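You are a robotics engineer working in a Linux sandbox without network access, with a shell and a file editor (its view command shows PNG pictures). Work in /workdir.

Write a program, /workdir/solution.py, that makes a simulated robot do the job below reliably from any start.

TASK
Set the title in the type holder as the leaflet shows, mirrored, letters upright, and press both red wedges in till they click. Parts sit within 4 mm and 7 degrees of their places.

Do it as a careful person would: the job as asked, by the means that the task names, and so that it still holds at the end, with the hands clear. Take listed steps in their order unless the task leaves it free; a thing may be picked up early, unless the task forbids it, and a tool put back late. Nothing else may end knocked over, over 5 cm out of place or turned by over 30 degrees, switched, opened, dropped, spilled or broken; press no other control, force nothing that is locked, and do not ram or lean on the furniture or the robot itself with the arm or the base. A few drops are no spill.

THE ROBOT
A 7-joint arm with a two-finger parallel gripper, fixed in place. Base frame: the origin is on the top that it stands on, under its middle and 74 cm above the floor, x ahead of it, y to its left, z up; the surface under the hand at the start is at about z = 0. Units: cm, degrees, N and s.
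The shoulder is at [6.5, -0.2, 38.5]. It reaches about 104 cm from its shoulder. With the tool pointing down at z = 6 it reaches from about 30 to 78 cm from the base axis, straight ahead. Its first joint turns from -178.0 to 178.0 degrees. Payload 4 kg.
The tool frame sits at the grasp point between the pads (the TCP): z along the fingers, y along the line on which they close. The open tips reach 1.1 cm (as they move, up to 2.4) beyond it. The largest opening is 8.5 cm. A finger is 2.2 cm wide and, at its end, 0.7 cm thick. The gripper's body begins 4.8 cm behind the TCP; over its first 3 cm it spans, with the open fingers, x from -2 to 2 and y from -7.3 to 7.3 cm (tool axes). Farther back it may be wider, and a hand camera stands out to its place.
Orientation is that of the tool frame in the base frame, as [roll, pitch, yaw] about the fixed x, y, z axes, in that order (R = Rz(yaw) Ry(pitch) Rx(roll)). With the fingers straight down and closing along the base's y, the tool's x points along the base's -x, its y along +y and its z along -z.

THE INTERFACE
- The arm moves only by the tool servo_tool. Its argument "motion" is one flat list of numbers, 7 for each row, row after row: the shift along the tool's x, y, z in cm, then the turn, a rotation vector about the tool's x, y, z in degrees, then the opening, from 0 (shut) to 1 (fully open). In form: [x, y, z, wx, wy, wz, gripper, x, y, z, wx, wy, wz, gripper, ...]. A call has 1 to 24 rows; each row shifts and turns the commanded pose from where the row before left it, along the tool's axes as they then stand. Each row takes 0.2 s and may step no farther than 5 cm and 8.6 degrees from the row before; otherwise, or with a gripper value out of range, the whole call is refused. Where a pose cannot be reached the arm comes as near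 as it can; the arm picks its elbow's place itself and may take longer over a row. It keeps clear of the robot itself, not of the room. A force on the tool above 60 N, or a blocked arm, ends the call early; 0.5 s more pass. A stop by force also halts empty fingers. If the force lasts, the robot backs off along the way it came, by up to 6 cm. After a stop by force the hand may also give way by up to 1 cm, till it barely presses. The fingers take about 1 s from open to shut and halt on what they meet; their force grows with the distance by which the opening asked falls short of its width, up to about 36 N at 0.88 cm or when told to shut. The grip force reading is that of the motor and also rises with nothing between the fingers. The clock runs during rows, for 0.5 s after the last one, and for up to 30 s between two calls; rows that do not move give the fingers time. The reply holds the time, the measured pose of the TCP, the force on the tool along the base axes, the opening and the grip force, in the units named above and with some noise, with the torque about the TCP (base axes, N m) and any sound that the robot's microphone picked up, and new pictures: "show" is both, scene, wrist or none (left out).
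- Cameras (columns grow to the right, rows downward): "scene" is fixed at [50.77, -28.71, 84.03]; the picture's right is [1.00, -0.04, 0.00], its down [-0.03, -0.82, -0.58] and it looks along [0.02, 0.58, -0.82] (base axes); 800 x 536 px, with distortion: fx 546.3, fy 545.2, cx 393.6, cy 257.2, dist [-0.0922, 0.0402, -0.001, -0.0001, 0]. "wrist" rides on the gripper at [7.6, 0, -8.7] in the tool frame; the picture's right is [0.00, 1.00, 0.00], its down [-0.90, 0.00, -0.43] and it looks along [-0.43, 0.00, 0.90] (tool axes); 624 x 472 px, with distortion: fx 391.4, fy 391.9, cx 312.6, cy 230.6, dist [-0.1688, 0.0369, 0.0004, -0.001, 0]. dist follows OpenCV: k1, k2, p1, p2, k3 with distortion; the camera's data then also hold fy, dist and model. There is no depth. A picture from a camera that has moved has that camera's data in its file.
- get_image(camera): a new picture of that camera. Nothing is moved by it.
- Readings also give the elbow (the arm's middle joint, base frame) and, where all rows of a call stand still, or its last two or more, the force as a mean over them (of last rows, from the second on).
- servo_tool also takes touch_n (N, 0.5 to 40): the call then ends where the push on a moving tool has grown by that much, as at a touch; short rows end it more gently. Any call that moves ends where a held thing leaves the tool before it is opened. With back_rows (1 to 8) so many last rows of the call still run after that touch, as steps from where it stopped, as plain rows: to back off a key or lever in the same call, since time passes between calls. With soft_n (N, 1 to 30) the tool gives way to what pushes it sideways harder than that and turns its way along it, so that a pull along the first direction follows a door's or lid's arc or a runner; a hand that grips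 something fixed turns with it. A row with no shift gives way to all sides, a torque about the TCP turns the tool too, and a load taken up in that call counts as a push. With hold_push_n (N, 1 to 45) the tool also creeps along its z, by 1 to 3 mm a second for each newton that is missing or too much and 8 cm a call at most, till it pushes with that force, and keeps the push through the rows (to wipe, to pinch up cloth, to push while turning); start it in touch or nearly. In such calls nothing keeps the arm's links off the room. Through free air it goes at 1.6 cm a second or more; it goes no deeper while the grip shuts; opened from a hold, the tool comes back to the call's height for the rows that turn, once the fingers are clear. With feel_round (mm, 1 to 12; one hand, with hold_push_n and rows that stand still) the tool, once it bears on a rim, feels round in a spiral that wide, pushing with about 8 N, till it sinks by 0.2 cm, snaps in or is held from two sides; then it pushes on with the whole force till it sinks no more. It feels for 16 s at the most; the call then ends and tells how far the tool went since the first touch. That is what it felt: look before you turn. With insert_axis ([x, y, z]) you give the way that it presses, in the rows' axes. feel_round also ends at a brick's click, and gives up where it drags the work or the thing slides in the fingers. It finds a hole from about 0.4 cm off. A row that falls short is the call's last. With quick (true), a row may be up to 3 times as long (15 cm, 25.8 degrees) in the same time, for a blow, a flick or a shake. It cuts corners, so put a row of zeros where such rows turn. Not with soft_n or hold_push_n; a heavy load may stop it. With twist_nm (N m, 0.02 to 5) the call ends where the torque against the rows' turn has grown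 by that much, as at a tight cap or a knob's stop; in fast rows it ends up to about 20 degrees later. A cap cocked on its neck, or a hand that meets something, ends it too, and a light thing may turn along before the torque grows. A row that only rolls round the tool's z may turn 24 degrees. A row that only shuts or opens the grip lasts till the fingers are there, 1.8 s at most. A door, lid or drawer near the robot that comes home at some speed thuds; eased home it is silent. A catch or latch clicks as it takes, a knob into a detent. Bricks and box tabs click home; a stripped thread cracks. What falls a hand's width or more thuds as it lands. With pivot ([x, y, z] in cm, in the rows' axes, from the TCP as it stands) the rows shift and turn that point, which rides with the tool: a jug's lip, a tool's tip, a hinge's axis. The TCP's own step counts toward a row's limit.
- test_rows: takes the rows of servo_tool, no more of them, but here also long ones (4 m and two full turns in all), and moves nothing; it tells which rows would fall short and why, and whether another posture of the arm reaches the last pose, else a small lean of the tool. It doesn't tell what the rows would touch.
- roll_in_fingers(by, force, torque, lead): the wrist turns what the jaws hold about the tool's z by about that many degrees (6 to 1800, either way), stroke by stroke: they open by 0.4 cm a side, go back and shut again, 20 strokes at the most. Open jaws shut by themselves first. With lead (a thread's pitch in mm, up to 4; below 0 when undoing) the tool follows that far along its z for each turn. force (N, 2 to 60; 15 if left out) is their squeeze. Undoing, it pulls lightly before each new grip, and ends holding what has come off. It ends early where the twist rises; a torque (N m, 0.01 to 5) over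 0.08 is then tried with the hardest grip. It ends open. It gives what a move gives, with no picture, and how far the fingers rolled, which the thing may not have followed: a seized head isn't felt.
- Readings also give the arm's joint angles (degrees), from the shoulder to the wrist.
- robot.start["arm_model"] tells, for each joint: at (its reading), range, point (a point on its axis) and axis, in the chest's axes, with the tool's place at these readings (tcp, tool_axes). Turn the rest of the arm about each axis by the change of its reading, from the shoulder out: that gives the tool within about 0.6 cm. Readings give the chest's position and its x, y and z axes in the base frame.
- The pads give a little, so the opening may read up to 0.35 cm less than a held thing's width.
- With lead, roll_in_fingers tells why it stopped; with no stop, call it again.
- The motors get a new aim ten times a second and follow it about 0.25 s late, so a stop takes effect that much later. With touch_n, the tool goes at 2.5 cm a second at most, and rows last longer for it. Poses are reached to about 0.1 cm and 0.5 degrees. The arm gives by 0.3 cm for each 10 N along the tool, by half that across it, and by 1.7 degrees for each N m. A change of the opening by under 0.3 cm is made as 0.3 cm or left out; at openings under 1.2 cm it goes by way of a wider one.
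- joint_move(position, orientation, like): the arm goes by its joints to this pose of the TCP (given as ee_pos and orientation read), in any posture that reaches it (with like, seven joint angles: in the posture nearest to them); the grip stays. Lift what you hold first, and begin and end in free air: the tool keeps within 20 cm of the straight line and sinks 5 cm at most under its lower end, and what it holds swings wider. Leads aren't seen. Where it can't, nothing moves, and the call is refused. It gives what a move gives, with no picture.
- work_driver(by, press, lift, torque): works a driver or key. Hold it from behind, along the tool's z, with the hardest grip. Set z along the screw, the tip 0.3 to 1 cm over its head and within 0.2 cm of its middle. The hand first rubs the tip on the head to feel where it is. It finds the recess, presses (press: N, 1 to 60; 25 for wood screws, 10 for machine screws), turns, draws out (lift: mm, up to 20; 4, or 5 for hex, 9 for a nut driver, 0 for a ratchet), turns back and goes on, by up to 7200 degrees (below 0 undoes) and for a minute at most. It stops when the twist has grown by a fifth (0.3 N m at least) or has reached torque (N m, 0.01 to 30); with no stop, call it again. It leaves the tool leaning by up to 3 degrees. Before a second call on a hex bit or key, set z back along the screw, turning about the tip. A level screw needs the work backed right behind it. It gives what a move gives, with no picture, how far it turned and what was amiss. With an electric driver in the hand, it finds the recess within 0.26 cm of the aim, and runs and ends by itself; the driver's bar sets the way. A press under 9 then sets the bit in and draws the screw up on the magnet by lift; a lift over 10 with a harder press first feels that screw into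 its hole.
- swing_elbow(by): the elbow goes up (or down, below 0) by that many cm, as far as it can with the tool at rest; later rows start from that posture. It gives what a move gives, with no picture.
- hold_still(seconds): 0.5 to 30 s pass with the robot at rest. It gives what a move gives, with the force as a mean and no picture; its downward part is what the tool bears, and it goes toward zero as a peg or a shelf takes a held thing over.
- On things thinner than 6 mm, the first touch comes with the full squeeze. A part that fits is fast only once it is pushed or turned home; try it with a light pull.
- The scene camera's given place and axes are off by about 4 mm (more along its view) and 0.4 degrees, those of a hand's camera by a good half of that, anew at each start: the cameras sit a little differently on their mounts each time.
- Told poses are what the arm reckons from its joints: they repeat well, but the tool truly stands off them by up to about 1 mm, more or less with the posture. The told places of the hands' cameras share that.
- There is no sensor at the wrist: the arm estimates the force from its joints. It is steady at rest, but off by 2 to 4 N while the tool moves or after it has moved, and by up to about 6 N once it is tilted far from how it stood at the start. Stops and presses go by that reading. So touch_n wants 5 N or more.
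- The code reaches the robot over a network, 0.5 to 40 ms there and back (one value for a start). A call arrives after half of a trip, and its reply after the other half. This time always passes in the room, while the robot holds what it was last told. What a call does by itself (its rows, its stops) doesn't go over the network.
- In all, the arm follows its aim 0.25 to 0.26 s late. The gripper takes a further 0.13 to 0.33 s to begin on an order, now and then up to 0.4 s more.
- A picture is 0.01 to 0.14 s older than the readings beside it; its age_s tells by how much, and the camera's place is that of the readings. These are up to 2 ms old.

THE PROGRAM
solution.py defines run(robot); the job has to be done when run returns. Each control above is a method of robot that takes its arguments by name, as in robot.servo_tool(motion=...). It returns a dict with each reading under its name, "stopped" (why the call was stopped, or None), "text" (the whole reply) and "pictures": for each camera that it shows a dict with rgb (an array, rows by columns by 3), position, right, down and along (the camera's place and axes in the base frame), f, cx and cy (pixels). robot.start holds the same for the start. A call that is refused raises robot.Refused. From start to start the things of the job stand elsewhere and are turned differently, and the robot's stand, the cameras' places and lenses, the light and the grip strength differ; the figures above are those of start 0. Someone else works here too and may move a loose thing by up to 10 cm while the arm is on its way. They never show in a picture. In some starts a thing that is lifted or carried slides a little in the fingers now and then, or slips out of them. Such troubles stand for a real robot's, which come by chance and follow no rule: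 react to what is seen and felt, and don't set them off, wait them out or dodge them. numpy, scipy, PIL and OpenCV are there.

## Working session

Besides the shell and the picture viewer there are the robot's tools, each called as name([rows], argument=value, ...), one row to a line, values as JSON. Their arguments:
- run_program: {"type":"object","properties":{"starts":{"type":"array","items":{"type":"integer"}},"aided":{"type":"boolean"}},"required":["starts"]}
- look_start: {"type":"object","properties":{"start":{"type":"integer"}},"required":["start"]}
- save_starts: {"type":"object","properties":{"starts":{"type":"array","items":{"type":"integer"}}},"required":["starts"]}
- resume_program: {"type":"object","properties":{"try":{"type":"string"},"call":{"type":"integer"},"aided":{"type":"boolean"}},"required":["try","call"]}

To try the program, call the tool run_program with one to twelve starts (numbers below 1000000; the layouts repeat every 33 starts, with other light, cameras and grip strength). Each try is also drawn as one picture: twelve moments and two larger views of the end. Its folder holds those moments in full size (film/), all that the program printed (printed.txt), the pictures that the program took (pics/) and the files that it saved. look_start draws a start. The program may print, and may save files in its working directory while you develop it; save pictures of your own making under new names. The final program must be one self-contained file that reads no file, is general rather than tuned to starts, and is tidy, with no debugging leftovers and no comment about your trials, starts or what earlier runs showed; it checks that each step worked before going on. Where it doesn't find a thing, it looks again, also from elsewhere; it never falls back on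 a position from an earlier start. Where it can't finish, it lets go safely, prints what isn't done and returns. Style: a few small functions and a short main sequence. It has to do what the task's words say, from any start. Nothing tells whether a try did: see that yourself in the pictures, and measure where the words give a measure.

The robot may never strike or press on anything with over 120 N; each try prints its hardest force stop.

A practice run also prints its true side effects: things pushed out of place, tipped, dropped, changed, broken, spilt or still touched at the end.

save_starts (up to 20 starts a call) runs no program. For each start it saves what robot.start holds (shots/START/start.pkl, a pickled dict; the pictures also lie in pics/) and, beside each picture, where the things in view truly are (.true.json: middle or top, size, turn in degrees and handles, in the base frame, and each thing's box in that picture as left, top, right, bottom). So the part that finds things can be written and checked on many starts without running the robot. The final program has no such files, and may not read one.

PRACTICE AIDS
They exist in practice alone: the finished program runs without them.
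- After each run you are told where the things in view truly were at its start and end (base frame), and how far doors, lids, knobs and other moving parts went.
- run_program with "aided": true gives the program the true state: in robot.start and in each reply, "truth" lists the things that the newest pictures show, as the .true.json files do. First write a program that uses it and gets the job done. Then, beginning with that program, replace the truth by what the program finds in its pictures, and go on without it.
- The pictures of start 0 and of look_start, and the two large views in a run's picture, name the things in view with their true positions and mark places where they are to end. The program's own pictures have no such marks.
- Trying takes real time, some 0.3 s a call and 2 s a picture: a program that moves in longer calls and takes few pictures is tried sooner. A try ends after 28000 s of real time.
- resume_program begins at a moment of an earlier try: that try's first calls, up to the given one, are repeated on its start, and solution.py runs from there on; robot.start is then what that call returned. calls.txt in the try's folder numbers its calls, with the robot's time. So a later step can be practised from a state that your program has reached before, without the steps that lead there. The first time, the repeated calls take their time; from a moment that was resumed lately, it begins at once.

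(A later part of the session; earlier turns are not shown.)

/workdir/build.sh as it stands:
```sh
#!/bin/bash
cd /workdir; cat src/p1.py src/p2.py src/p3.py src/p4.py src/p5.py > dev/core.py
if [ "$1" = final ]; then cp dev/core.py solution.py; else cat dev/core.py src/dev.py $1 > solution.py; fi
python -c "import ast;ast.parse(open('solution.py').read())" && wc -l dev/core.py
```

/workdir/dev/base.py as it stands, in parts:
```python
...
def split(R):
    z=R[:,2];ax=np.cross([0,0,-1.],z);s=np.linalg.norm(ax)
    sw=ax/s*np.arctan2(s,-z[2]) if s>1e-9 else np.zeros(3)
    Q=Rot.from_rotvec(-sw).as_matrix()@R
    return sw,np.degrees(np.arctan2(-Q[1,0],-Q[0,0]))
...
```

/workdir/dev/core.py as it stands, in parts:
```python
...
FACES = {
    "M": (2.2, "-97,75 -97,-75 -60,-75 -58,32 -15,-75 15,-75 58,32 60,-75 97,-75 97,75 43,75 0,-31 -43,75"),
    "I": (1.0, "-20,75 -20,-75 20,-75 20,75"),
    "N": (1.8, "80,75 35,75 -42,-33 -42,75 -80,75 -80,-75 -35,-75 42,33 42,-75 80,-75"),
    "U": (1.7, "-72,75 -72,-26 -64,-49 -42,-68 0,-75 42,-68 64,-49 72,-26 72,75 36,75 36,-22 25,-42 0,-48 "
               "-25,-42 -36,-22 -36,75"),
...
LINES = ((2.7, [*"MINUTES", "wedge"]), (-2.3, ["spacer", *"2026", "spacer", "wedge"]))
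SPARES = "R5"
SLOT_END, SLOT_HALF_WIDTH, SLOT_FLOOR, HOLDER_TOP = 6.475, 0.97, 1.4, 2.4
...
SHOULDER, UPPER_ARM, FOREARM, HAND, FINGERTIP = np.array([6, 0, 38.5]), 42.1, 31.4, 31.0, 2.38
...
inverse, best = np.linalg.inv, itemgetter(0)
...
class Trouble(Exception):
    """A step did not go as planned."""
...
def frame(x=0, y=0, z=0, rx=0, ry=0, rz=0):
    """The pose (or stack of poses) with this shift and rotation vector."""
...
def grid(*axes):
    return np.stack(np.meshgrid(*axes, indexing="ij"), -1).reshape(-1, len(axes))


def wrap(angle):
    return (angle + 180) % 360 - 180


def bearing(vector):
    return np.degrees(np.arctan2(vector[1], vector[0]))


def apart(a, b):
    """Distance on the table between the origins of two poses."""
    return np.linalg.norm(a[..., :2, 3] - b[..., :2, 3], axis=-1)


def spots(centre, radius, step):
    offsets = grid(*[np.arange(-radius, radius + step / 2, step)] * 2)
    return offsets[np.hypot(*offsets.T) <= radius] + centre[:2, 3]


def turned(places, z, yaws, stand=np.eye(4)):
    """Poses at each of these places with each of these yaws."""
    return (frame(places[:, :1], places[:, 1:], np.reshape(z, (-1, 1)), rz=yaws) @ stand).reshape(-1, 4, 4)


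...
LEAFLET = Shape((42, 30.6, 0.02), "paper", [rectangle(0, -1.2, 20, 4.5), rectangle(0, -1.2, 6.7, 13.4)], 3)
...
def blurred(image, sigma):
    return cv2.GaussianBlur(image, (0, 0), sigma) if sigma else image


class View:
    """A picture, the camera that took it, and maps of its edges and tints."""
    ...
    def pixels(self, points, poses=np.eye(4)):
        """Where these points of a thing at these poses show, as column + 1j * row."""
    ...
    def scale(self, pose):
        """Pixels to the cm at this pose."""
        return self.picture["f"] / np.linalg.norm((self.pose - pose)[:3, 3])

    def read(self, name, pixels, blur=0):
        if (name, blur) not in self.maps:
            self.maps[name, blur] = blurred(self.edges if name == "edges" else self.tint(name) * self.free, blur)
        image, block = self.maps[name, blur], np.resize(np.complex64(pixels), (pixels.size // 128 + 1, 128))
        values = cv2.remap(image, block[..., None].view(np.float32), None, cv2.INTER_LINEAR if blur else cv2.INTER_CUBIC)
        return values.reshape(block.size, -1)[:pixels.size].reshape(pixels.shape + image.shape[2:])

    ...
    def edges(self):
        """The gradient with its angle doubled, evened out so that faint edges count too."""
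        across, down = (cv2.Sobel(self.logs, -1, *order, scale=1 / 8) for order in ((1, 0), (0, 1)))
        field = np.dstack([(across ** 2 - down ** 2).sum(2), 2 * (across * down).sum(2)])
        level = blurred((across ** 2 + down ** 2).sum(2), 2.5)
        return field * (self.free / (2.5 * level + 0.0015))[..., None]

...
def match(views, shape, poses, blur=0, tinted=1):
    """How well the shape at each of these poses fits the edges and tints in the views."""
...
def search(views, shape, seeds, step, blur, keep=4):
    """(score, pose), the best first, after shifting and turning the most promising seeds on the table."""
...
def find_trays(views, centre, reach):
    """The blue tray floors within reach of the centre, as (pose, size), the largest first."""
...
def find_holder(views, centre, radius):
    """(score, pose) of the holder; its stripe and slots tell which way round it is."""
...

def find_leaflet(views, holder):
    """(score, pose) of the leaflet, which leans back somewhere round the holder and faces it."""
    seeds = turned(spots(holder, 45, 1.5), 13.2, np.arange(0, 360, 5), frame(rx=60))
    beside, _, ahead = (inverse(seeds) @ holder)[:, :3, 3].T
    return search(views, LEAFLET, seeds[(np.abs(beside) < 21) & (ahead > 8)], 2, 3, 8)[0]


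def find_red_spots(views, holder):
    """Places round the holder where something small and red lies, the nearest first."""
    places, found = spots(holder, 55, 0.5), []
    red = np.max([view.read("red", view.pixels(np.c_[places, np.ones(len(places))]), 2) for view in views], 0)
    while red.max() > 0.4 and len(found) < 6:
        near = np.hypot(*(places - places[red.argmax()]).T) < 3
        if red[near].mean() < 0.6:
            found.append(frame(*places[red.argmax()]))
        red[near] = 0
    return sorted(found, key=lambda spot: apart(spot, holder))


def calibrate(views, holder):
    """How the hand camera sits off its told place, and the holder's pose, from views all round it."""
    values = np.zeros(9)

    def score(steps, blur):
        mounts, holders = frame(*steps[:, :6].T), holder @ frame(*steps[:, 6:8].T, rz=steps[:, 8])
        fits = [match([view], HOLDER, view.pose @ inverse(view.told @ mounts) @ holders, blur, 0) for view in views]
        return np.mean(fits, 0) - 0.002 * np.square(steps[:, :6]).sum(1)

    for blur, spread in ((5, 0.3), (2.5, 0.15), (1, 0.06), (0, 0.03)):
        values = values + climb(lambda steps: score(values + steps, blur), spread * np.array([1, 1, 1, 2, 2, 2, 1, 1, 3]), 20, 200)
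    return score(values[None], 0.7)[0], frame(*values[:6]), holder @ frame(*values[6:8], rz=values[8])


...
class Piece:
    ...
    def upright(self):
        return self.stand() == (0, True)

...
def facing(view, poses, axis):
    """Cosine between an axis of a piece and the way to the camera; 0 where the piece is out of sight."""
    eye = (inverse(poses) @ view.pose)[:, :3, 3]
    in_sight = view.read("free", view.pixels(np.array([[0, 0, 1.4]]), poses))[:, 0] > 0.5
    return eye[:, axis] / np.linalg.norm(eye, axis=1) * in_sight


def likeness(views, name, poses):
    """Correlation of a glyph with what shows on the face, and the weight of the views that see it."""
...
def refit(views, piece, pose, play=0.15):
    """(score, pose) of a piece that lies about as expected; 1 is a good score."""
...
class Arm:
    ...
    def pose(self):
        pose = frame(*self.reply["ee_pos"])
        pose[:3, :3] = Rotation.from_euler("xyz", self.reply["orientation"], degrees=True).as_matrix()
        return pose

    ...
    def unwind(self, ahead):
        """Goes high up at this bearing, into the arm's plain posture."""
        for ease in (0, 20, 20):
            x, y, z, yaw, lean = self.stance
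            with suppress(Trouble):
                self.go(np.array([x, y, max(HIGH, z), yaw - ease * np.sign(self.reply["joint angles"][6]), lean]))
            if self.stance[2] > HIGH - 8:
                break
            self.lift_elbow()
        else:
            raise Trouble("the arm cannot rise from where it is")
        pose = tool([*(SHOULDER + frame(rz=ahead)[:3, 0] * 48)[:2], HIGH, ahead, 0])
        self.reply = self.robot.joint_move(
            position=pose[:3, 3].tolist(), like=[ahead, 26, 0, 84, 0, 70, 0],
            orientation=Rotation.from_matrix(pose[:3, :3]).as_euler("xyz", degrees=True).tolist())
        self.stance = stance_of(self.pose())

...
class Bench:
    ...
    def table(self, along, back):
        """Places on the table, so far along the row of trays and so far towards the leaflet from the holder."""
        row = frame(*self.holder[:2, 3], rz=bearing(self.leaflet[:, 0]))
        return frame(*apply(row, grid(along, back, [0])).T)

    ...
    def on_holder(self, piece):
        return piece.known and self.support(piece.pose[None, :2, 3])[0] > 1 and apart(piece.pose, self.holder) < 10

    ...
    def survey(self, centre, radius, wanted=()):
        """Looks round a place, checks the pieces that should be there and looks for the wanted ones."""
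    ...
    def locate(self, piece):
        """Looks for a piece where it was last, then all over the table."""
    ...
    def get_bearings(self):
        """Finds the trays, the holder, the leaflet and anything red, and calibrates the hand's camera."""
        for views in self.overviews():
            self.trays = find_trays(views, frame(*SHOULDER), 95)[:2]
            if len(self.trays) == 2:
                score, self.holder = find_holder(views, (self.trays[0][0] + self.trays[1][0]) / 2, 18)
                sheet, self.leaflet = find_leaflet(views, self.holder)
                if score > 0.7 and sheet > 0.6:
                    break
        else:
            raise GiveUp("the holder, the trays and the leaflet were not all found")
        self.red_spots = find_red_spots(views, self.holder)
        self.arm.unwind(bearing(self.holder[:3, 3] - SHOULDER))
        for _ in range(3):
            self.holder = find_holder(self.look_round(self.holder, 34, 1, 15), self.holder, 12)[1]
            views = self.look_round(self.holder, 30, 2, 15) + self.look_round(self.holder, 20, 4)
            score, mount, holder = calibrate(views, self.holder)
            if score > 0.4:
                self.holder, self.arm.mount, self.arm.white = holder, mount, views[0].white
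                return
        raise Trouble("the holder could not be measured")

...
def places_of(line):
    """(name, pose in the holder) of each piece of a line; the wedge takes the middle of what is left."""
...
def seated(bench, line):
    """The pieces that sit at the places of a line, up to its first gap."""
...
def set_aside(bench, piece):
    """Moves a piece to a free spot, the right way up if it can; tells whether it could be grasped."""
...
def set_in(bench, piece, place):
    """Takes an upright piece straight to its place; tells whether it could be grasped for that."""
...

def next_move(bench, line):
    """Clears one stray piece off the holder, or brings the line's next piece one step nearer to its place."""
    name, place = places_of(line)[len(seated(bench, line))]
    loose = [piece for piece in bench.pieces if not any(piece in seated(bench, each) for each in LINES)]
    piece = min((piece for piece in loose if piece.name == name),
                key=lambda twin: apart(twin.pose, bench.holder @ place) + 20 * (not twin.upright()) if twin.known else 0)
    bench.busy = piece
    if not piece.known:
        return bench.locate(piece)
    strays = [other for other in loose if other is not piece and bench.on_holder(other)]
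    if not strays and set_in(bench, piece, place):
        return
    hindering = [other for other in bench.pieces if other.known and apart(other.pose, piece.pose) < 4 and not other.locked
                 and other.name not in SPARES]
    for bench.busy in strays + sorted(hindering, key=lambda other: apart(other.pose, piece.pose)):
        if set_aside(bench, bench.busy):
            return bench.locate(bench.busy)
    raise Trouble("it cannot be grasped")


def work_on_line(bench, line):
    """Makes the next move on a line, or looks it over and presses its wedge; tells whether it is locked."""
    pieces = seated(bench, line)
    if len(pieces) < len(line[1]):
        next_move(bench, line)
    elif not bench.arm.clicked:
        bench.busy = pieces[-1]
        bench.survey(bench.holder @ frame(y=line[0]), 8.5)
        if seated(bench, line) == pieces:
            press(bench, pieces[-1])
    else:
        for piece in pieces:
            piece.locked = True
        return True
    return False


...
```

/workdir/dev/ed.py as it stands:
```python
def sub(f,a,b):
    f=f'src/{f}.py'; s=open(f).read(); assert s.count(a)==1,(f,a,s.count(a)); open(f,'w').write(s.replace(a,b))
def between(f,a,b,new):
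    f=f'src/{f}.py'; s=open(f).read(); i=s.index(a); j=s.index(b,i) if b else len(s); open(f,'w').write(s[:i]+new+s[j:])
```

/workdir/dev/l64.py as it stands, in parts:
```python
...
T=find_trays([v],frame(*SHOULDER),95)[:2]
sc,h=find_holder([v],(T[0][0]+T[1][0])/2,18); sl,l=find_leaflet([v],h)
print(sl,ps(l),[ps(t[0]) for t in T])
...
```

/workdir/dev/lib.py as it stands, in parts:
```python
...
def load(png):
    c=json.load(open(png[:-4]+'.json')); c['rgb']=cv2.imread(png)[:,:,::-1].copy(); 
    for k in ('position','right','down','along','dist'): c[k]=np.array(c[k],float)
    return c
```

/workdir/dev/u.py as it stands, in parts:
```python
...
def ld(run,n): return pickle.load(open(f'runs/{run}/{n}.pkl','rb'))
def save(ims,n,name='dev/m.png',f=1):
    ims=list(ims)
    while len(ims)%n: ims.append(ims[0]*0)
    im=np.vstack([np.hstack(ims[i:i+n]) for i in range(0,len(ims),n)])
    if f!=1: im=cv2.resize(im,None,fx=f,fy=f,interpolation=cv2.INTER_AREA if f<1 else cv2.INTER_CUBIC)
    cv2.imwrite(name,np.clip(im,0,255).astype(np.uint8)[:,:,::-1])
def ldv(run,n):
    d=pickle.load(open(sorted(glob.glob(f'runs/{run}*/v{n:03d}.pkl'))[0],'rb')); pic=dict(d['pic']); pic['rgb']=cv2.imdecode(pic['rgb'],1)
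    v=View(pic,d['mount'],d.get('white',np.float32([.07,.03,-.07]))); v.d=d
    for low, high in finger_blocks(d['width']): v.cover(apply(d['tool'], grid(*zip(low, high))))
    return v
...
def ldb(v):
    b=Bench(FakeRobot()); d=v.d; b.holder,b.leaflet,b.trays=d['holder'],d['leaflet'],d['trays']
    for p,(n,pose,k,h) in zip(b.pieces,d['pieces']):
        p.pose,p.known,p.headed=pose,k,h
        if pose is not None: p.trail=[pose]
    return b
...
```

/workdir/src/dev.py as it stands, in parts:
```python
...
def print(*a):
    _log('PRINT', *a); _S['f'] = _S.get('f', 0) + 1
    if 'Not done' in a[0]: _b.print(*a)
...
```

View /workdir/dev/m.png

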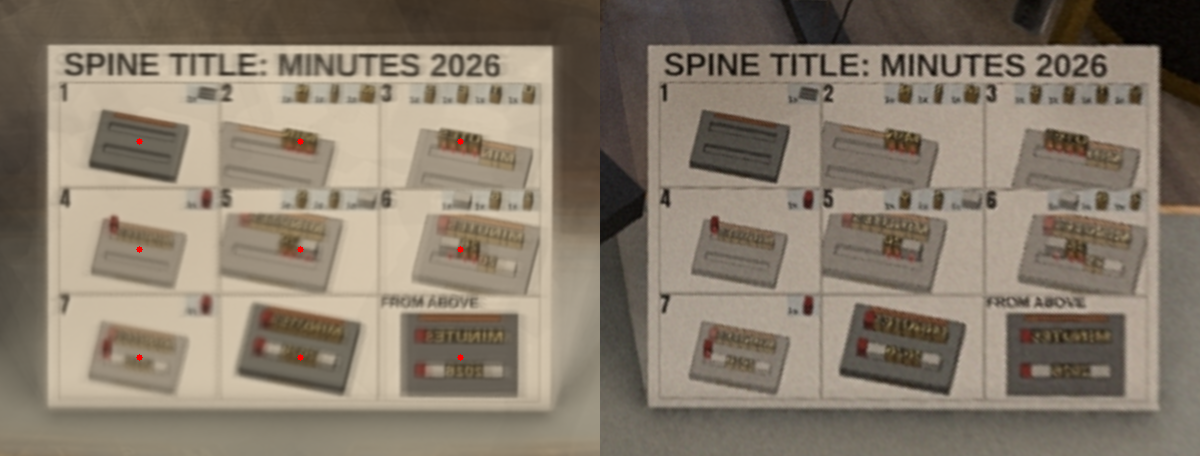

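```bash
cd /workdir && cat > /tmp/e.py <<'E'
exec(open('dev/ed.py').read())
between('p1','def find_leaflet','def find_red_spots','''def printed(views, poses):
    """The share of its nine pictures that show dark on paper, for a leaflet at each of these poses."""
    points = grid((-13.4, 0, 13.4), (-10.8, -1.8, 7.2), [0]) + grid((0, -5.7, 5.7), [0], [0])[:, None]
    shares = []
    for view in views:
        middle, left, right = (view.read("light", view.pixels(each, poses), 2) for each in points)
        shares.append(((middle > 1) & (np.maximum(left, right) > 1.2 * middle)).mean(-1))
    return np.max(shares, 0)


def find_leaflet(views, holder, trays):
    """(score, pose) of the leaflet, which leans back on either side of the row of trays and faces it."""
    yaws = bearing((trays[0][0] - trays[1][0])[:, 3]) + grid((0, 180), range(-30, 31, 5)).sum(1)
    seeds = turned(spots(holder, 45, 1.5), 13.2, yaws, frame(rx=60))
    beside, _, ahead = (inverse(seeds) @ holder)[:, :3, 3].T
    seeds = seeds[(np.abs(beside) < 21) & (ahead > 8)]
    fits = search(views, LEAFLET, seeds[np.argsort(-printed(views, seeds))[:1500]], 2, 3, 8)
    return max(((score * printed(views, pose), pose) for score, pose in fits), key=best)


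''')
sub('p4','find_leaflet(views, self.holder)','find_leaflet(views, self.holder, self.trays)')
E
cat dev/ed.py; python /tmp/e.py; ./build.sh; sed -i 's/find_leaflet(\[v\],h)/find_leaflet([v],h,T)/' dev/*.py; grep -n "find_leaflet(" dev/*.py | grep -v core.py | cut -c1-150
cat > dev/l_stat.py <<'E'
exec(open('dev/core.py').read());exec(open('dev/u.py').read())
import os
from multiprocessing import Pool
def one(k):
    cv2.setNumThreads(1)
    s=pickle.load(open(f'shots/{k}/start.pkl','rb'));v=View(s['pictures']['scene'])
    H=json.load(open(f'shots/{k}/pics/000_scene.true.json'))['things'][0]
    T=find_trays([v],frame(*SHOULDER),95)[:2]
    if len(T)<2: return k,None
    sc,h=find_holder([v],(T[0][0]+T[1][0])/2,18); sl,l=find_leaflet([v],h,T)
    return k,dict(T=T,sc=sc,h=h,sl=sl,l=l,H=H,pr=printed([v],l),ed=match([v],LEAFLET,l[None],.7,0)[0],red=find_red_spots([v],h))
if __name__=='__main__':
    ks=sorted(k for k in map(int,os.listdir('shots')) if os.path.exists(f'shots/{k}/start.pkl'))
    R=dict(Pool(2).map(one,ks)); pickle.dump(R,open('dev/lstat.pkl','wb')); A=[]
    for k,r in R.items():
        if r is None: print(k,'trays'); continue
        T=r['T']; l=r['l']; h=r['h']; H=r['H']
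        ax=frame(*((T[0][0]+T[1][0])/2)[:3,3],rz=bearing(l[:,0]))
        row=bearing((T[0][0]-T[1][0])[:,3])
        a=np.array([k,r['sl'],r['pr'],r['ed'],*(inverse(ax)@l)[:2,3],wrap(2*(row-bearing(l[:,0])))/2,r['sc'],np.hypot(*(h[:2,3]-H['centre'][:2])),wrap(bearing(h[:,0])-H['yaw']),apart(T[0][0],T[1][0]),min(t[1].min() for t in T),max(t[1].max() for t in T)]); A.append(a)
        if a[1]<.65 or abs(a[5]-23)>3 or abs(a[6])>8 or a[7]<.8 or a[8]>2.5 or abs(a[9])>3 or a[11]<15: print(a)
    print(np.min(A,0));print(np.median(A,0));print(np.max(A,0))
E
time OMP_NUM_THREADS=1 python dev/l_stat.py
```

```text
def sub(f,a,b):
    f=f'src/{f}.py'; s=open(f).read(); assert s.count(a)==1,(f,a,s.count(a)); open(f,'w').write(s.replace(a,b))
def between(f,a,b,new):
    f=f'src/{f}.py'; s=open(f).read(); i=s.index(a); j=s.index(b,i) if b else len(s); open(f,'w').write(s[:i]+new+s[j:])
1235 dev/core.py
dev/l64.py:4:sc,h=find_holder([v],(T[0][0]+T[1][0])/2,18); sl,l=find_leaflet([v],h,T)
dev/l_stat.py:10:    sc,h=find_holder([v],(T[0][0]+T[1][0])/2,18); sl,l=find_leaflet([v],h,T)
dev/plan_all.py:8:        T=find_trays([v],frame(*SHOULDER),95)[:2]; h=find_holder([v],sum(t[0] for t in T)/len(T),18)[1]; l=find_leaflet([v],h,T)[1]
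dev/s2.py:7:    sc,h=find_holder([v],(T[0][0]+T[1][0])/2,18); sl,l=find_leaflet([v],h,T)
[11.    1.17  1.    0.59  6.18 21.79 -6.47  1.15  0.57 -0.74 42.7  15.   18.95]
[13.    1.01  1.    0.57 -1.79 23.53  2.88  1.24  1.34  0.28 43.01 14.9  18.81]
[17.    0.98  1.    0.48 -2.63 22.54  2.07  1.26  0.75  0.25 43.07 14.87 18.84]
[18.    0.84  1.    0.49  1.41 22.85 -0.32  1.    0.75  0.03 42.96 14.67 18.99]
[19.    0.8   1.    0.41 -4.36 22.09  3.56  1.23  1.41  0.05 42.21 14.57 18.67]
[20.    1.05  1.    0.57  8.35 21.12 -3.24  1.23  0.63  0.15 43.2  14.64 19.04]
[21.    1.    1.    0.55  9.43 23.47 -3.44  1.08  0.64  0.37 43.2  14.96 18.89]
[25.    1.09  1.    0.49  1.39 22.84 -1.09  0.99  1.45 -0.52 43.02 14.67 18.14]
[31.    1.    1.    0.56 -0.94 23.98 -1.98  0.92  3.44  1.11 43.79 15.56 19.28]
[64.    0.61  1.    0.41 -0.92 23.81 -2.2   0.98  1.67  0.86 43.41 15.35 18.98]
[104.     1.04   1.     0.53   2.95  23.46  -2.21   1.3    0.92   0.84  43.52  14.9   18.88]
[106.     0.97   1.     0.58  -1.15  23.03  -1.19   1.12   0.1    0.19  43.5   14.86  19.2 ]
[108.     1.19   1.     0.57   6.43  20.76   1.47   0.87   3.28 179.2   42.97  14.99  18.78]
[115.     0.9    1.     0.56  -0.92  23.39   0.19   0.85   2.13 179.56  42.93  15.11  18.86]
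[ 117.      1.14    1.      0.55    1.12   23.17   -0.48    0.86    3.89 -179.71   43.11   15.14   18.52]
[ 118.      1.03    1.      0.54   -4.7    22.88    4.29    1.06    2.41 -179.24   43.28   15.46   18.86]
[200.     1.08   1.     0.5   -0.7   23.6    2.16   1.14   0.22   0.23  43.43  14.82  18.6 ]
[201.     0.81   1.     0.51   0.76  23.24  -4.8    1.24   0.91   0.43  42.91  14.87  18.97]
[202.     1.14   1.     0.58   3.67  23.2   -3.57   1.06   0.93   0.15  43.    14.75  19.01]
[204.     1.17   1.     0.58  -3.76  23.38   2.75   1.     0.35  -0.39  43.21  14.74  19.05]
[205.     1.19   1.     0.61  -1.26  22.68  -1.74   1.26   0.28   0.67  42.84  14.85  18.88]
[210.     1.03   1.     0.61   2.98  23.19   0.24   1.2    0.76  -0.32  42.99  14.85  18.88]
[212.     0.79   1.     0.45   8.01  24.1   -3.57   1.19   0.87   0.18  43.5   14.87  19.19]
[213.     1.11   1.     0.54   1.55  23.14  -0.72   1.05   0.53  -0.64  43.64  14.82  19.2 ]
[215.     1.14   1.     0.54  -2.18  22.43   1.43   1.21   0.54  -0.44  43.62  14.97  18.7 ]
[217.     1.12   1.     0.55  -4.89  22.13   5.09   1.32   1.    -0.17  42.5   14.42  18.67]
[221.     1.06   1.     0.48   1.4   23.38   3.15   1.18   0.88  -0.03  43.27  14.52  18.62]
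[ 229.      0.5     0.89    0.34   -1.56   22.86   -1.57    1.03    2.64 -179.34   43.5    15.47   18.71]
[240.     1.07   1.     0.5    6.72  21.23   0.05   0.84   4.66   0.93  43.25  15.13  18.81]
[251.     1.     1.     0.49   7.46  20.99  -1.95   1.25   2.    -0.26  42.17  14.52  18.79]
[257.     0.84   1.     0.41   1.64  25.76  -2.59   1.28   0.31   0.    43.7   15.    19.2 ]
[262.     1.04   1.     0.56  -0.84  22.88  -2.37   0.88   1.68  -0.03  42.45  14.69  19.01]
[264.     1.08   1.     0.56  -2.78  24.69  -2.1    1.18   0.33   0.49  43.07  14.93  18.99]
[266.     1.08   1.     0.52  -0.77  23.52   2.57   0.9    0.95   0.15  43.31  14.71  18.54]
[272.     1.1    1.     0.51  -0.27  22.92  -2.57   1.01   1.18   0.01  42.36  14.73  18.43]
[284.     1.05   1.     0.5    8.26  21.39  -3.32   1.14   1.1    0.16  43.16  14.73  18.8 ]
[289.     1.03   1.     0.58   1.23  22.45  -0.55   1.03   0.15  -0.1   42.81  14.99  18.92]
[298.     1.03   1.     0.53   1.35  24.18  -4.18   1.12   0.68  -0.32  43.12  14.55  18.93]
[   0.      0.5     0.89    0.34   -4.89   20.76   -7.21    0.84    0.06 -179.71   42.17   14.42   18.14]
[220.     1.05   1.     0.55   0.84  23.23  -0.88   1.2    0.76   0.05  43.29  15.4   18.99]
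[298.     1.23   1.     0.66   9.49  25.76   5.64   1.61   4.66 179.56  44.22  15.96  19.57]
real	1m38.836s
user	3m7.250s
sys	0m2.425s
```

```bash
cd /workdir && cat src/p2.py; python - <<'E'
import json
for k in (0,31):
  for t in json.load(open(f'shots/{k}/pics/000_scene.true.json'))['things'][:18]: print(t['name'][:14],t['yaw'],end='; ')
  print()
print(json.load(open(f'shots/0/pics/000_scene.true.json'))['things'][2])
E
```

```text
# ---------------------------------------------------------------- pieces

# The six ways a box can rest: upright, on either x side, on either y side, face down.
STANDS = np.array([frame(), frame(ry=90), frame(ry=-90), frame(rz=90) @ frame(rx=90), frame(rz=90) @ frame(rx=-90),
                   frame(rx=180)])
FACE_HEIGHT = 1.46


class Piece:
    """One loose part: where it was last seen, whether that still holds, and whether its head end is known."""

    def __init__(self, name):
        self.name, self.pose, self.trail = name, None, []
        self.known, self.headed, self.locked, self.tries = False, True, False, 0
        if name in FACES:
            self.shape = Shape((FACES[name][0], 1.8, 2.8), "brass")
        else:
            self.shape = Shape((1.4, 1.8, 3.4), "red") if name == "wedge" else Shape((2.95, 1.8, 2.5), "metal")
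        self.size = self.shape.size

    def stand(self):
        """Index of the nearest way of resting, and whether it rests so without a tilt."""
        level = STANDS[:, 2, :3] @ self.pose[2, :3]
        return int(level.argmax()), bool(level.max() > 0.995)

    def upright(self):
        return self.stand() == (0, True)

    def height(self, pose):
        return np.abs(pose[2, :3]) @ self.size


@cache
def glyph(name, scale):
    """The face of a type as a picture with this many pixels to the cm; rows run along its y."""
    outlines = [np.array([point.split(",") for point in text.split()], float) for text in FACES[name][1:]]
    pixels = np.round(np.maximum(np.abs(outlines[0]).max(0) + 8, 40) * scale / 50)
    canvas = np.zeros(np.int32(pixels[::-1] * 8), np.float32)
    cv2.fillPoly(canvas, [np.int32(128 * (outline * scale / 100 + pixels / 2) - 8) for outline in outlines], 1, shift=4)
    return cv2.resize(blurred(canvas, 0.24 * scale), np.int32(pixels), interpolation=cv2.INTER_AREA)


def face_plane(rows, columns, scale):
    """The pixel centres of a picture that lies in the face of a type."""
    return grid([FACE_HEIGHT], *[(np.arange(count) - (count - 1) / 2) / scale for count in (rows, columns)])[:, ::-1]


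def facing(view, poses, axis):
    """Cosine between an axis of a piece and the way to the camera; 0 where the piece is out of sight."""
    eye = (inverse(poses) @ view.pose)[:, :3, 3]
    in_sight = view.read("free", view.pixels(np.array([[0, 0, 1.4]]), poses))[:, 0] > 0.5
    return eye[:, axis] / np.linalg.norm(eye, axis=1) * in_sight


def likeness(views, name, poses):
    """Correlation of a glyph with what shows on the face, and the weight of the views that see it."""
    pattern, total, weights = glyph(name, 16), 0, 1e-6
    points, pattern = face_plane(*pattern.shape, 16), (pattern.ravel() - pattern.mean()) / pattern.std()
    for view in views:
        seen, weight = view.read("light", view.pixels(points, poses)), ramp(facing(view, poses, 2), 0.25, 0.55)
        total += weight * (seen @ pattern) / len(pattern) / np.hypot(seen.std(1), 0.15 * seen.mean(1) + 1)
        weights += weight
    return total / weights, weights


def ribbing(views, poses):
    """Strength of the three ribs below a wedge's head, and the weight of the views that see them."""
    heights, total, weights = np.linspace(0.35, 1.4, 28), 0, 1e-6
    wave = np.hanning(len(heights)) * np.exp(2j * np.pi * heights / 0.275)
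    for view, side in product(views, (-1, 1)):
        pixels = view.pixels(grid(np.linspace(-0.4, 0.4, 11), [0.92 * side], heights), poses)
        profile = np.log(view.read("light", pixels).clip(1)).reshape(len(poses), -1, len(heights)).mean(1)
        weight = ramp(side * facing(view, poses, 1), 0.25, 0.55)
        total += weight * np.abs(np.gradient(profile, axis=1) @ wave)
        weights += weight
    return total / weights, weights


def face_seeds(view, name, centre, radius):
    """Rough poses of upright types round this centre, which also gives their height."""
    scale, seeds = 12, []
    count, pattern = int(2 * scale * (radius + 1.3)), glyph(name, scale)
    for yaw in range(0, 360, 10):
        pose = frame(*centre[:3, 3], rz=yaw)
        picture = view.read("light", view.pixels(face_plane(count, count, scale), pose).reshape(count, count))
        scores = cv2.matchTemplate(picture, pattern, cv2.TM_CCOEFF_NORMED)
        peaks = np.argwhere((scores > 0.6) & (scores == cv2.dilate(scores, np.ones((9, 9)))))
        seeds += list(pose @ frame(*((peaks - (np.array(scores.shape) - 1) / 2) / scale).T[::-1]))
    return np.reshape(seeds, (-1, 4, 4))


def refit(views, piece, pose, play=0.15):
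    """(score, pose) of a piece that lies about as expected; 1 is a good score."""
    upright = pose[2, 2] > 0.995
    if upright and piece.name in FACES:
        stages = [lambda poses: likeness(views, piece.name, poses)[0] / 0.9] * 2
    else:
        shape, shift = piece.shape, np.eye(4)
        if upright and abs(pose[2, 3] - piece.size[2] / 2 - SLOT_FLOOR) < 0.3:  # in a slot only its top shows
            shape, shift = Shape((*piece.size[:2], 0.4), shape.tint), frame(z=piece.size[2] / 2 - 0.2)
        stages = [lambda poses, blur=blur, tinted=tinted: match(views, shape, poses @ shift, blur, tinted) / 0.58
                  for blur, tinted in ((2, 0.7), (0.7, 0.3))]
    for score, spread in zip(stages, (play, 0.04)):
        pose = adjust(score, pose, spread * np.array([1, 1, 0, 0, 0, 30]), rounds=7, tries=96)
    return score(pose[None])[0], pose


def way_round(views, piece, pose, expected):
    """The pose, of those that fill the same box, that its markings bear out, and whether they show its head."""
    turns = range(0, 360, 90 if abs(piece.size[0] - piece.size[1]) < 0.35 else 180)
    poses = np.array([pose @ frame(rx=over) @ frame(rz=turn) for over in (0, 180) for turn in turns])
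    if piece.name in FACES:
        strength, weight = likeness(views, piece.name, poses)
        marks = (strength - 0.35) * np.minimum(weight, 1)
    elif piece.name == "wedge":
        strength, weight = ribbing(views, poses)
        marks = (strength - strength.mean()) / (strength.mean() + 0.02) * np.minimum(weight, 1) / 2
    else:
        marks = poses[:, 2, 2]
    choice = np.argmax(marks + 0.02 * (poses * expected)[:, :3, :3].sum((1, 2)))
    return poses[choice], piece.name == "spacer" or bool(np.ptp(marks.reshape(2, -1).max(1)) > 0.25)
type holder 29.0; letter m type 55.0; letter i type 58.0; letter n type 55.0; letter u type 56.0; letter t type 58.0; letter e type 49.0; letter s type 49.0; spacer block 56.0; figure two typ 58.0; figure zero ty 56.0; figure two typ 55.0; figure six typ 47.0; spacer block 47.0; locking wedge 53.0; locking wedge -16.0; 
type holder -118.0; letter m type -97.0; letter i type -94.0; letter n type -97.0; letter u type -96.0; letter t type -94.0; letter e type -103.0; letter s type -103.0; spacer block -96.0; figure two typ -94.0; figure zero ty -96.0; figure two typ -97.0; figure six typ -105.0; spacer block -105.0; locking wedge -99.0; locking wedge -19.0; 
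{'name': 'letter i type', 'centre': [40.6, 9.2, 1.9], 'size': [1.0, 1.8, 2.8], 'yaw': 58.0, 'tilt': 0, 'foot_top_z': [0.5, 3.3], 'box': [318, 351, 331, 367]}
```

```bash
cd /workdir && cat > dev/nick.py <<'E'
exec(open('dev/core.py').read());exec(open('dev/u.py').read())
best_={}
for run in ('022_start61','022_start59'):
  for n in range(8,100):
    d=ld(run,'v%03d'%n); v=None
    for t in d['truth'] or []:
        if t['name'] not in ('letter n type','letter s type','figure zero type') or t['tilt']>2 or t['centre'][2]>2: continue
        v=v or ldv(run,n); P=frame(*t['centre'],rz=t['yaw'])
        for side in (1,-1):
            f=side*facing(v,P[None],1)[0]*v.scale(P)
            if f>best_.get((t['name'],side),(0,))[0]:
                c=v.pixels(np.zeros((1,3)),P)[0]
                if 45<c.real<580 and 45<c.imag<425: best_[t['name'],side]=(f,cv2.resize(cv2.getRectSubPix(v.picture['rgb'],(90,90),(c.real,c.imag)),(200,200),interpolation=cv2.INTER_CUBIC))
print([(k,round(best_[k][0],1)) for k in sorted(best_)])
save([np.clip(255*(best_[k][1]/255)**.6,0,255) for k in sorted(best_)],6)
E
python dev/nick.py
```

```text
[(('figure zero type', -1), np.float64(10.1)), (('figure zero type', 1), np.float64(9.6)), (('letter n type', -1), np.float64(8.9)), (('letter n type', 1), np.float64(7.7)), (('letter s type', -1), np.float64(13.4)), (('letter s type', 1), np.float64(9.6))]
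```

View /workdir/dev/m.png

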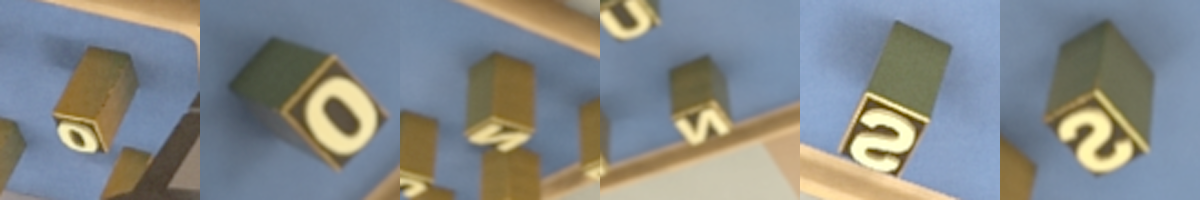

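```bash
cd /workdir && cat > dev/sway.py <<'E'
exec(open('dev/core.py').read());exec(open('dev/u.py').read())
import os
out={}
for run in sorted(r for r in os.listdir('runs') if r[:3] in('018','022')):
    b=ldb(ldv(run,14))
    for name in 'SNI0':
        p=[p for p in b.pieces if p.name==name][0]
        if p.pose is None: continue
        best_=None
        for n in (8,11):
            V=[ldv(run,n+i) for i in range(3)]
            w=likeness(V,name,p.pose[None])[1][0]
            if best_ is None or w>best_[0]: best_=(w,V)
        V=best_[1]
        a=refit(V,p,p.pose,.05); c=refit(V,p,p.pose@frame(rz=180),.05)
        out.setdefault(name,[]).append((.9*(a[0]-c[0]), np.diff(likeness(V,name,c[1]@frame(rz=(0,180)))[0])[0]))
for k,v in out.items(): print(k,(np.array(v).T*100).round().astype(int))
E
python dev/sway.py
```

```text
S [[3 3 3 3 4 4 4 3 3 3 3 3 4 3 3 4 3 4 3 4]
 [2 1 1 1 2 2 2 2 2 2 1 1 1 1 1 2 2 2 1 2]]
N [[0 0 0 0 0 0 0 0 0 0 0 0 0 0 0 0 0 0 0 0]
 [0 0 0 0 0 0 0 0 0 0 0 0 0 0 0 0 0 0 0 0]]
I [[0 0 0 0 0 0 0 0 0 0 0 0 0 0 0 0 0 0 0 0]
 [0 0 0 0 0 0 0 0 0 0 0 0 0 0 0 0 0 0 0 0]]
0 [[0 0 0 0 0 0 0 0 0 0 0 0 0 0 0 0 0 0 0 0]
 [0 0 0 0 0 0 0 0 0 0 0 0 0 0 0 0 0 0 0 0]]
```

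```bash
cd /workdir && cat > /tmp/e.py <<'E'
exec(open('dev/ed.py').read())
sub('p2','marks + 0.02 * (poses','marks + 0.001 * (poses')
sub('p4','sheet > 0.6','sheet > 0.45')
sub('p4','''            with suppress(Trouble):
                self.survey(centre, radius, [piece])''','''            with suppress(Trouble, self.arm.robot.Refused):
                self.survey(centre, radius, [piece])''')
E
python /tmp/e.py; ./build.sh final; awk 'length>120{print FILENAME":"FNR": "$0}' src/p?.py; cat dev/x_drop2.py; cat dev/an.py; df -h /workdir | tail -1
```

```text
1235 dev/core.py
src/p1.py:203:         values = cv2.remap(image, block[..., None].view(np.float32), None, cv2.INTER_LINEAR if blur else cv2.INTER_CUBIC)
src/p1.py:356:         values = values + climb(lambda steps: score(values + steps, blur), spread * np.array([1, 1, 1, 2, 2, 2, 1, 1, 3]), 20, 200)
src/p3.py:45:     return [((-x, side * near, back), (x, side * far, front)) for x, near, far, back, front in blocks for side in (-1, 1)]
src/p4.py:19:         boxes += [(self.holder @ frame(y=(a + b) / 2), (17, b - a, HOLDER_TOP)) for a, b in zip(edges[::2], edges[1::2])]
src/p4.py:205:         sweep = sorted(self.table(range(-40, 41, 20), (-18, 2)), key=lambda spot: apart(spot, [self.holder, *piece.trail][-1]))
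src/p5.py:227:     goals = [(turn / 360, bench.holder @ place @ frame(rz=turn)) for turn in ((0,) if piece.name in FACES else (0, 180))]
src/p5.py:241:                 key=lambda twin: apart(twin.pose, bench.holder @ place) + 20 * (not twin.upright()) if twin.known else 0)
src/p5.py:248:     hindering = [other for other in bench.pieces if other.known and apart(other.pose, piece.pose) < 4 and not other.locked
_LIMIT = 1700
_R = np.random.default_rng(int(_time.time() * 1000) % 2**31)
_send = Arm.send
_D = dict(n=0, per={})
def _dsend(arm, rows, **o):
    b = _S['bench']; rows = np.array(rows)
    if arm.held is not None and not o and len(rows) > 5 and _D['n'] < 6 and arm.robot.start['pictures']['scene']['f'] not in [565.7, 635.6] and _D['per'].get(id(b.busy), 0) < 1 and _R.random() < .5:
        k = len(rows) - 3 if _R.random() < .35 else _R.integers(0, 3) if _R.random() < .3 else _R.integers(0, len(rows) - 2)
        rows[k:, 6] = (arm.reply['grip_width'] + 1) / 8.5; rows = np.vstack([rows[:k + 4], [0, 0, 0, 0, 0, 0, rows[-1, 6]]])[:24]
        _D['n'] += 1; _D['per'][id(b.busy)] = 1
        _send(arm, rows); _log('INJECTED', b.busy.name, k, arm.stance.round(1))
        _send(arm, arm.straight(1)); _send(arm, arm.straight(2)); _log('still held?')
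        return None
    return _send(arm, rows, **o)
Arm.send = _dsend
import sys,re,glob
for f in sorted(glob.glob(f'runs/{sys.argv[1]}*/log.txt')):
    print('==',f.split('/')[1]); last=None; inj=False; n=0
    for l in open(f):
        m=re.match(r'\[ *(\d+) v(\d+)\] (.*)',l)
        if not m:
            if 'Error' in l: print('   ',l.strip()[:150])
            continue
        t,v,s=int(m[1]),int(m[2]),re.sub(r' +',' ',m[3]); w=s.split(); show=False
        d=re.search(r'TRUE d\[([^\]]*)\]',s)
        if w[0]=='note' and d and max(abs(float(x)) for x in d[1].split())>0.2: show=True
        if w[0]=='refit' and d and float(w[3])>.7 and max(abs(float(x)) for x in d[1].split())>0.25: show=True
        if w[0]=='refit' and float(w[3])<.75: show=True
        if w[0]=='INJECTED': inj=True; n+=1
        if w[0]=='PRINT':
            show=not inj; inj=False
        if w[0] in('END','SLID') or (w[0]=='holder'and (float(w[1])<.42 or max(abs(float(x)) for x in re.search(r'\[(.*)\]',s)[1].split())>.15)): show=True
        if w[0]=='insert' and 'off' in s and ('known=False' in s or max(abs(float(x)) for x in re.search(r'off\[([^\]]*)\]',s)[1].split())>.25): show=True
        if w[0]=='go' and w[1]=='touch' and float(w[2])>1.3: show=True
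        if show and s[:28]!=last: print(' ',t,'v%d'%v,s[:150],'inj%d'%n if w[0]=='END' and n else '')
        if show: last=s[:28]
/dev/vda        252G  4.0G   78G   5% /
```

```bash
cd /workdir && cat > /tmp/e.py <<'E'
exec(open('dev/ed.py').read())
sub('p1','''        values = cv2.remap(image, block[..., None].view(np.float32), None, cv2.INTER_LINEAR if blur else cv2.INTER_CUBIC)
''','''        interpolation = cv2.INTER_LINEAR if blur else cv2.INTER_CUBIC
        values = cv2.remap(image, block[..., None].view(np.float32), None, interpolation)
''')
sub('p1','''    values = np.zeros(9)
''','''    values, units = np.zeros(9), np.array([1, 1, 1, 2, 2, 2, 1, 1, 3])
''')
sub('p1','spread * np.array([1, 1, 1, 2, 2, 2, 1, 1, 3]), 20, 200)','spread * units, 20, 200)')
sub('p3','''    return [((-x, side * near, back), (x, side * far, front)) for x, near, far, back, front in blocks for side in (-1, 1)]
''','''    return [((-x, side * near, back), (x, side * far, front))
            for x, near, far, back, front in blocks for side in (-1, 1)]
''')
sub('p4','''        boxes += [(self.holder @ frame(y=(a + b) / 2), (17, b - a, HOLDER_TOP)) for a, b in zip(edges[::2], edges[1::2])]
''','''        boxes += [(self.holder @ frame(y=(near + far) / 2), (17, far - near, HOLDER_TOP))
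                  for near, far in zip(edges[::2], edges[1::2])]
''')
sub('p4','''        sweep = sorted(self.table(range(-40, 41, 20), (-18, 2)), key=lambda spot: apart(spot, [self.holder, *piece.trail][-1]))
''','''        last = piece.trail[-1] if piece.trail else self.holder
        sweep = sorted(self.table(range(-40, 41, 20), (-18, 2)), key=lambda spot: apart(spot, last))
''')
sub('p5','''    goals = [(turn / 360, bench.holder @ place @ frame(rz=turn)) for turn in ((0,) if piece.name in FACES else (0, 180))]
''','''    turns = (0,) if piece.name in FACES else (0, 180)
    goals = [(turn / 360, bench.holder @ place @ frame(rz=turn)) for turn in turns]
''')
between('p5','def next_move','def work_on_line','''def effort(piece, goal):
    """How much it takes to bring a piece to this pose; one that has got lost is dealt with first."""
    return apart(piece.pose, goal) + 20 * (not piece.upright()) if piece.known else 0


def next_move(bench, line):
    """Clears one stray piece off the holder, or brings the line's next piece one step nearer to its place."""
    name, place = places_of(line)[len(seated(bench, line))]
    loose = [piece for piece in bench.pieces if not any(piece in seated(bench, each) for each in LINES)]
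    twins = [piece for piece in loose if piece.name == name]
    bench.busy = piece = min(twins, key=lambda twin: effort(twin, bench.holder @ place))
    if not piece.known:
        return bench.locate(piece)
    strays = [other for other in loose if other is not piece and bench.on_holder(other)]
    if not strays and set_in(bench, piece, place):
        return
    movable = [other for other in bench.pieces if other.known and not other.locked and other.name not in SPARES]
    hindering = [other for other in movable if apart(other.pose, piece.pose) < 4]
    for other in strays + sorted(hindering, key=lambda other: apart(other.pose, piece.pose)):
        bench.busy = other
        if set_aside(bench, other):
            return bench.locate(other)
    raise Trouble("it cannot be grasped")


''')
E
python /tmp/e.py; ./build.sh; awk 'length>120' src/p?.py | wc -l
cat > dev/cams.py <<'E'
exec(open('dev/core.py').read());exec(open('dev/u.py').read())
import os
ks=sorted(k for k in map(int,os.listdir('shots')) if os.path.exists(f'shots/{k}/start.pkl'))
ran={int(r.split('start')[1]) for r in os.listdir('runs')}
A=[]
for k in ks:
    p=pickle.load(open(f'shots/{k}/start.pkl','rb'))['pictures']['wrist']; v=View(p); g=p['rgb'].astype(np.float32).mean(2)
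    def gr(s): b=blurred(g,s); return np.percentile(np.hypot(cv2.Sobel(b,-1,1,0),cv2.Sobel(b,-1,0,1)),99.7)
    A.append([k,np.median(g),np.percentile(g,95),v.white[2]-v.white[0],v.white[1]-v.white.mean(),gr(.5)/gr(2),np.median(np.abs(g-blurred(g,1)))])
A=np.array(A)
for j,n in enumerate(['med','p95','cool','green','sharp','noise'],1):
    o=A[np.argsort(A[:,j])]; r=[a[j] for a in A if int(a[0]) in ran]
    print(n,'ran %.2f..%.2f'%(min(r),max(r)),[(int(a[0]),round(float(a[j]),2)) for a in o[[0,1,2,-3,-2,-1]]])
E
python dev/cams.py
```

```text
1245 dev/core.py
0
med ran 87.67..160.33 [(27, 72.67), (294, 82.33), (242, 84.0), (218, 156.67), (16, 160.33), (103, 163.67)]
p95 ran 123.33..224.67 [(294, 114.67), (20, 123.33), (251, 126.0), (18, 229.67), (210, 234.0), (103, 234.33)]
cool ran -0.33..-0.08 [(214, -0.41), (113, -0.33), (200, -0.32), (220, -0.08), (248, -0.06), (13, -0.04)]
green ran 0.00..0.03 [(10, -0.0), (5, 0.0), (259, 0.0), (115, 0.04), (208, 0.04), (224, 0.05)]
sharp ran 1.89..2.59 [(255, 1.48), (282, 1.54), (296, 1.67), (214, 2.68), (211, 2.69), (228, 2.77)]
noise ran 0.45..1.47 [(208, 0.4), (29, 0.4), (257, 0.41), (113, 1.47), (271, 1.53), (216, 1.55)]
```

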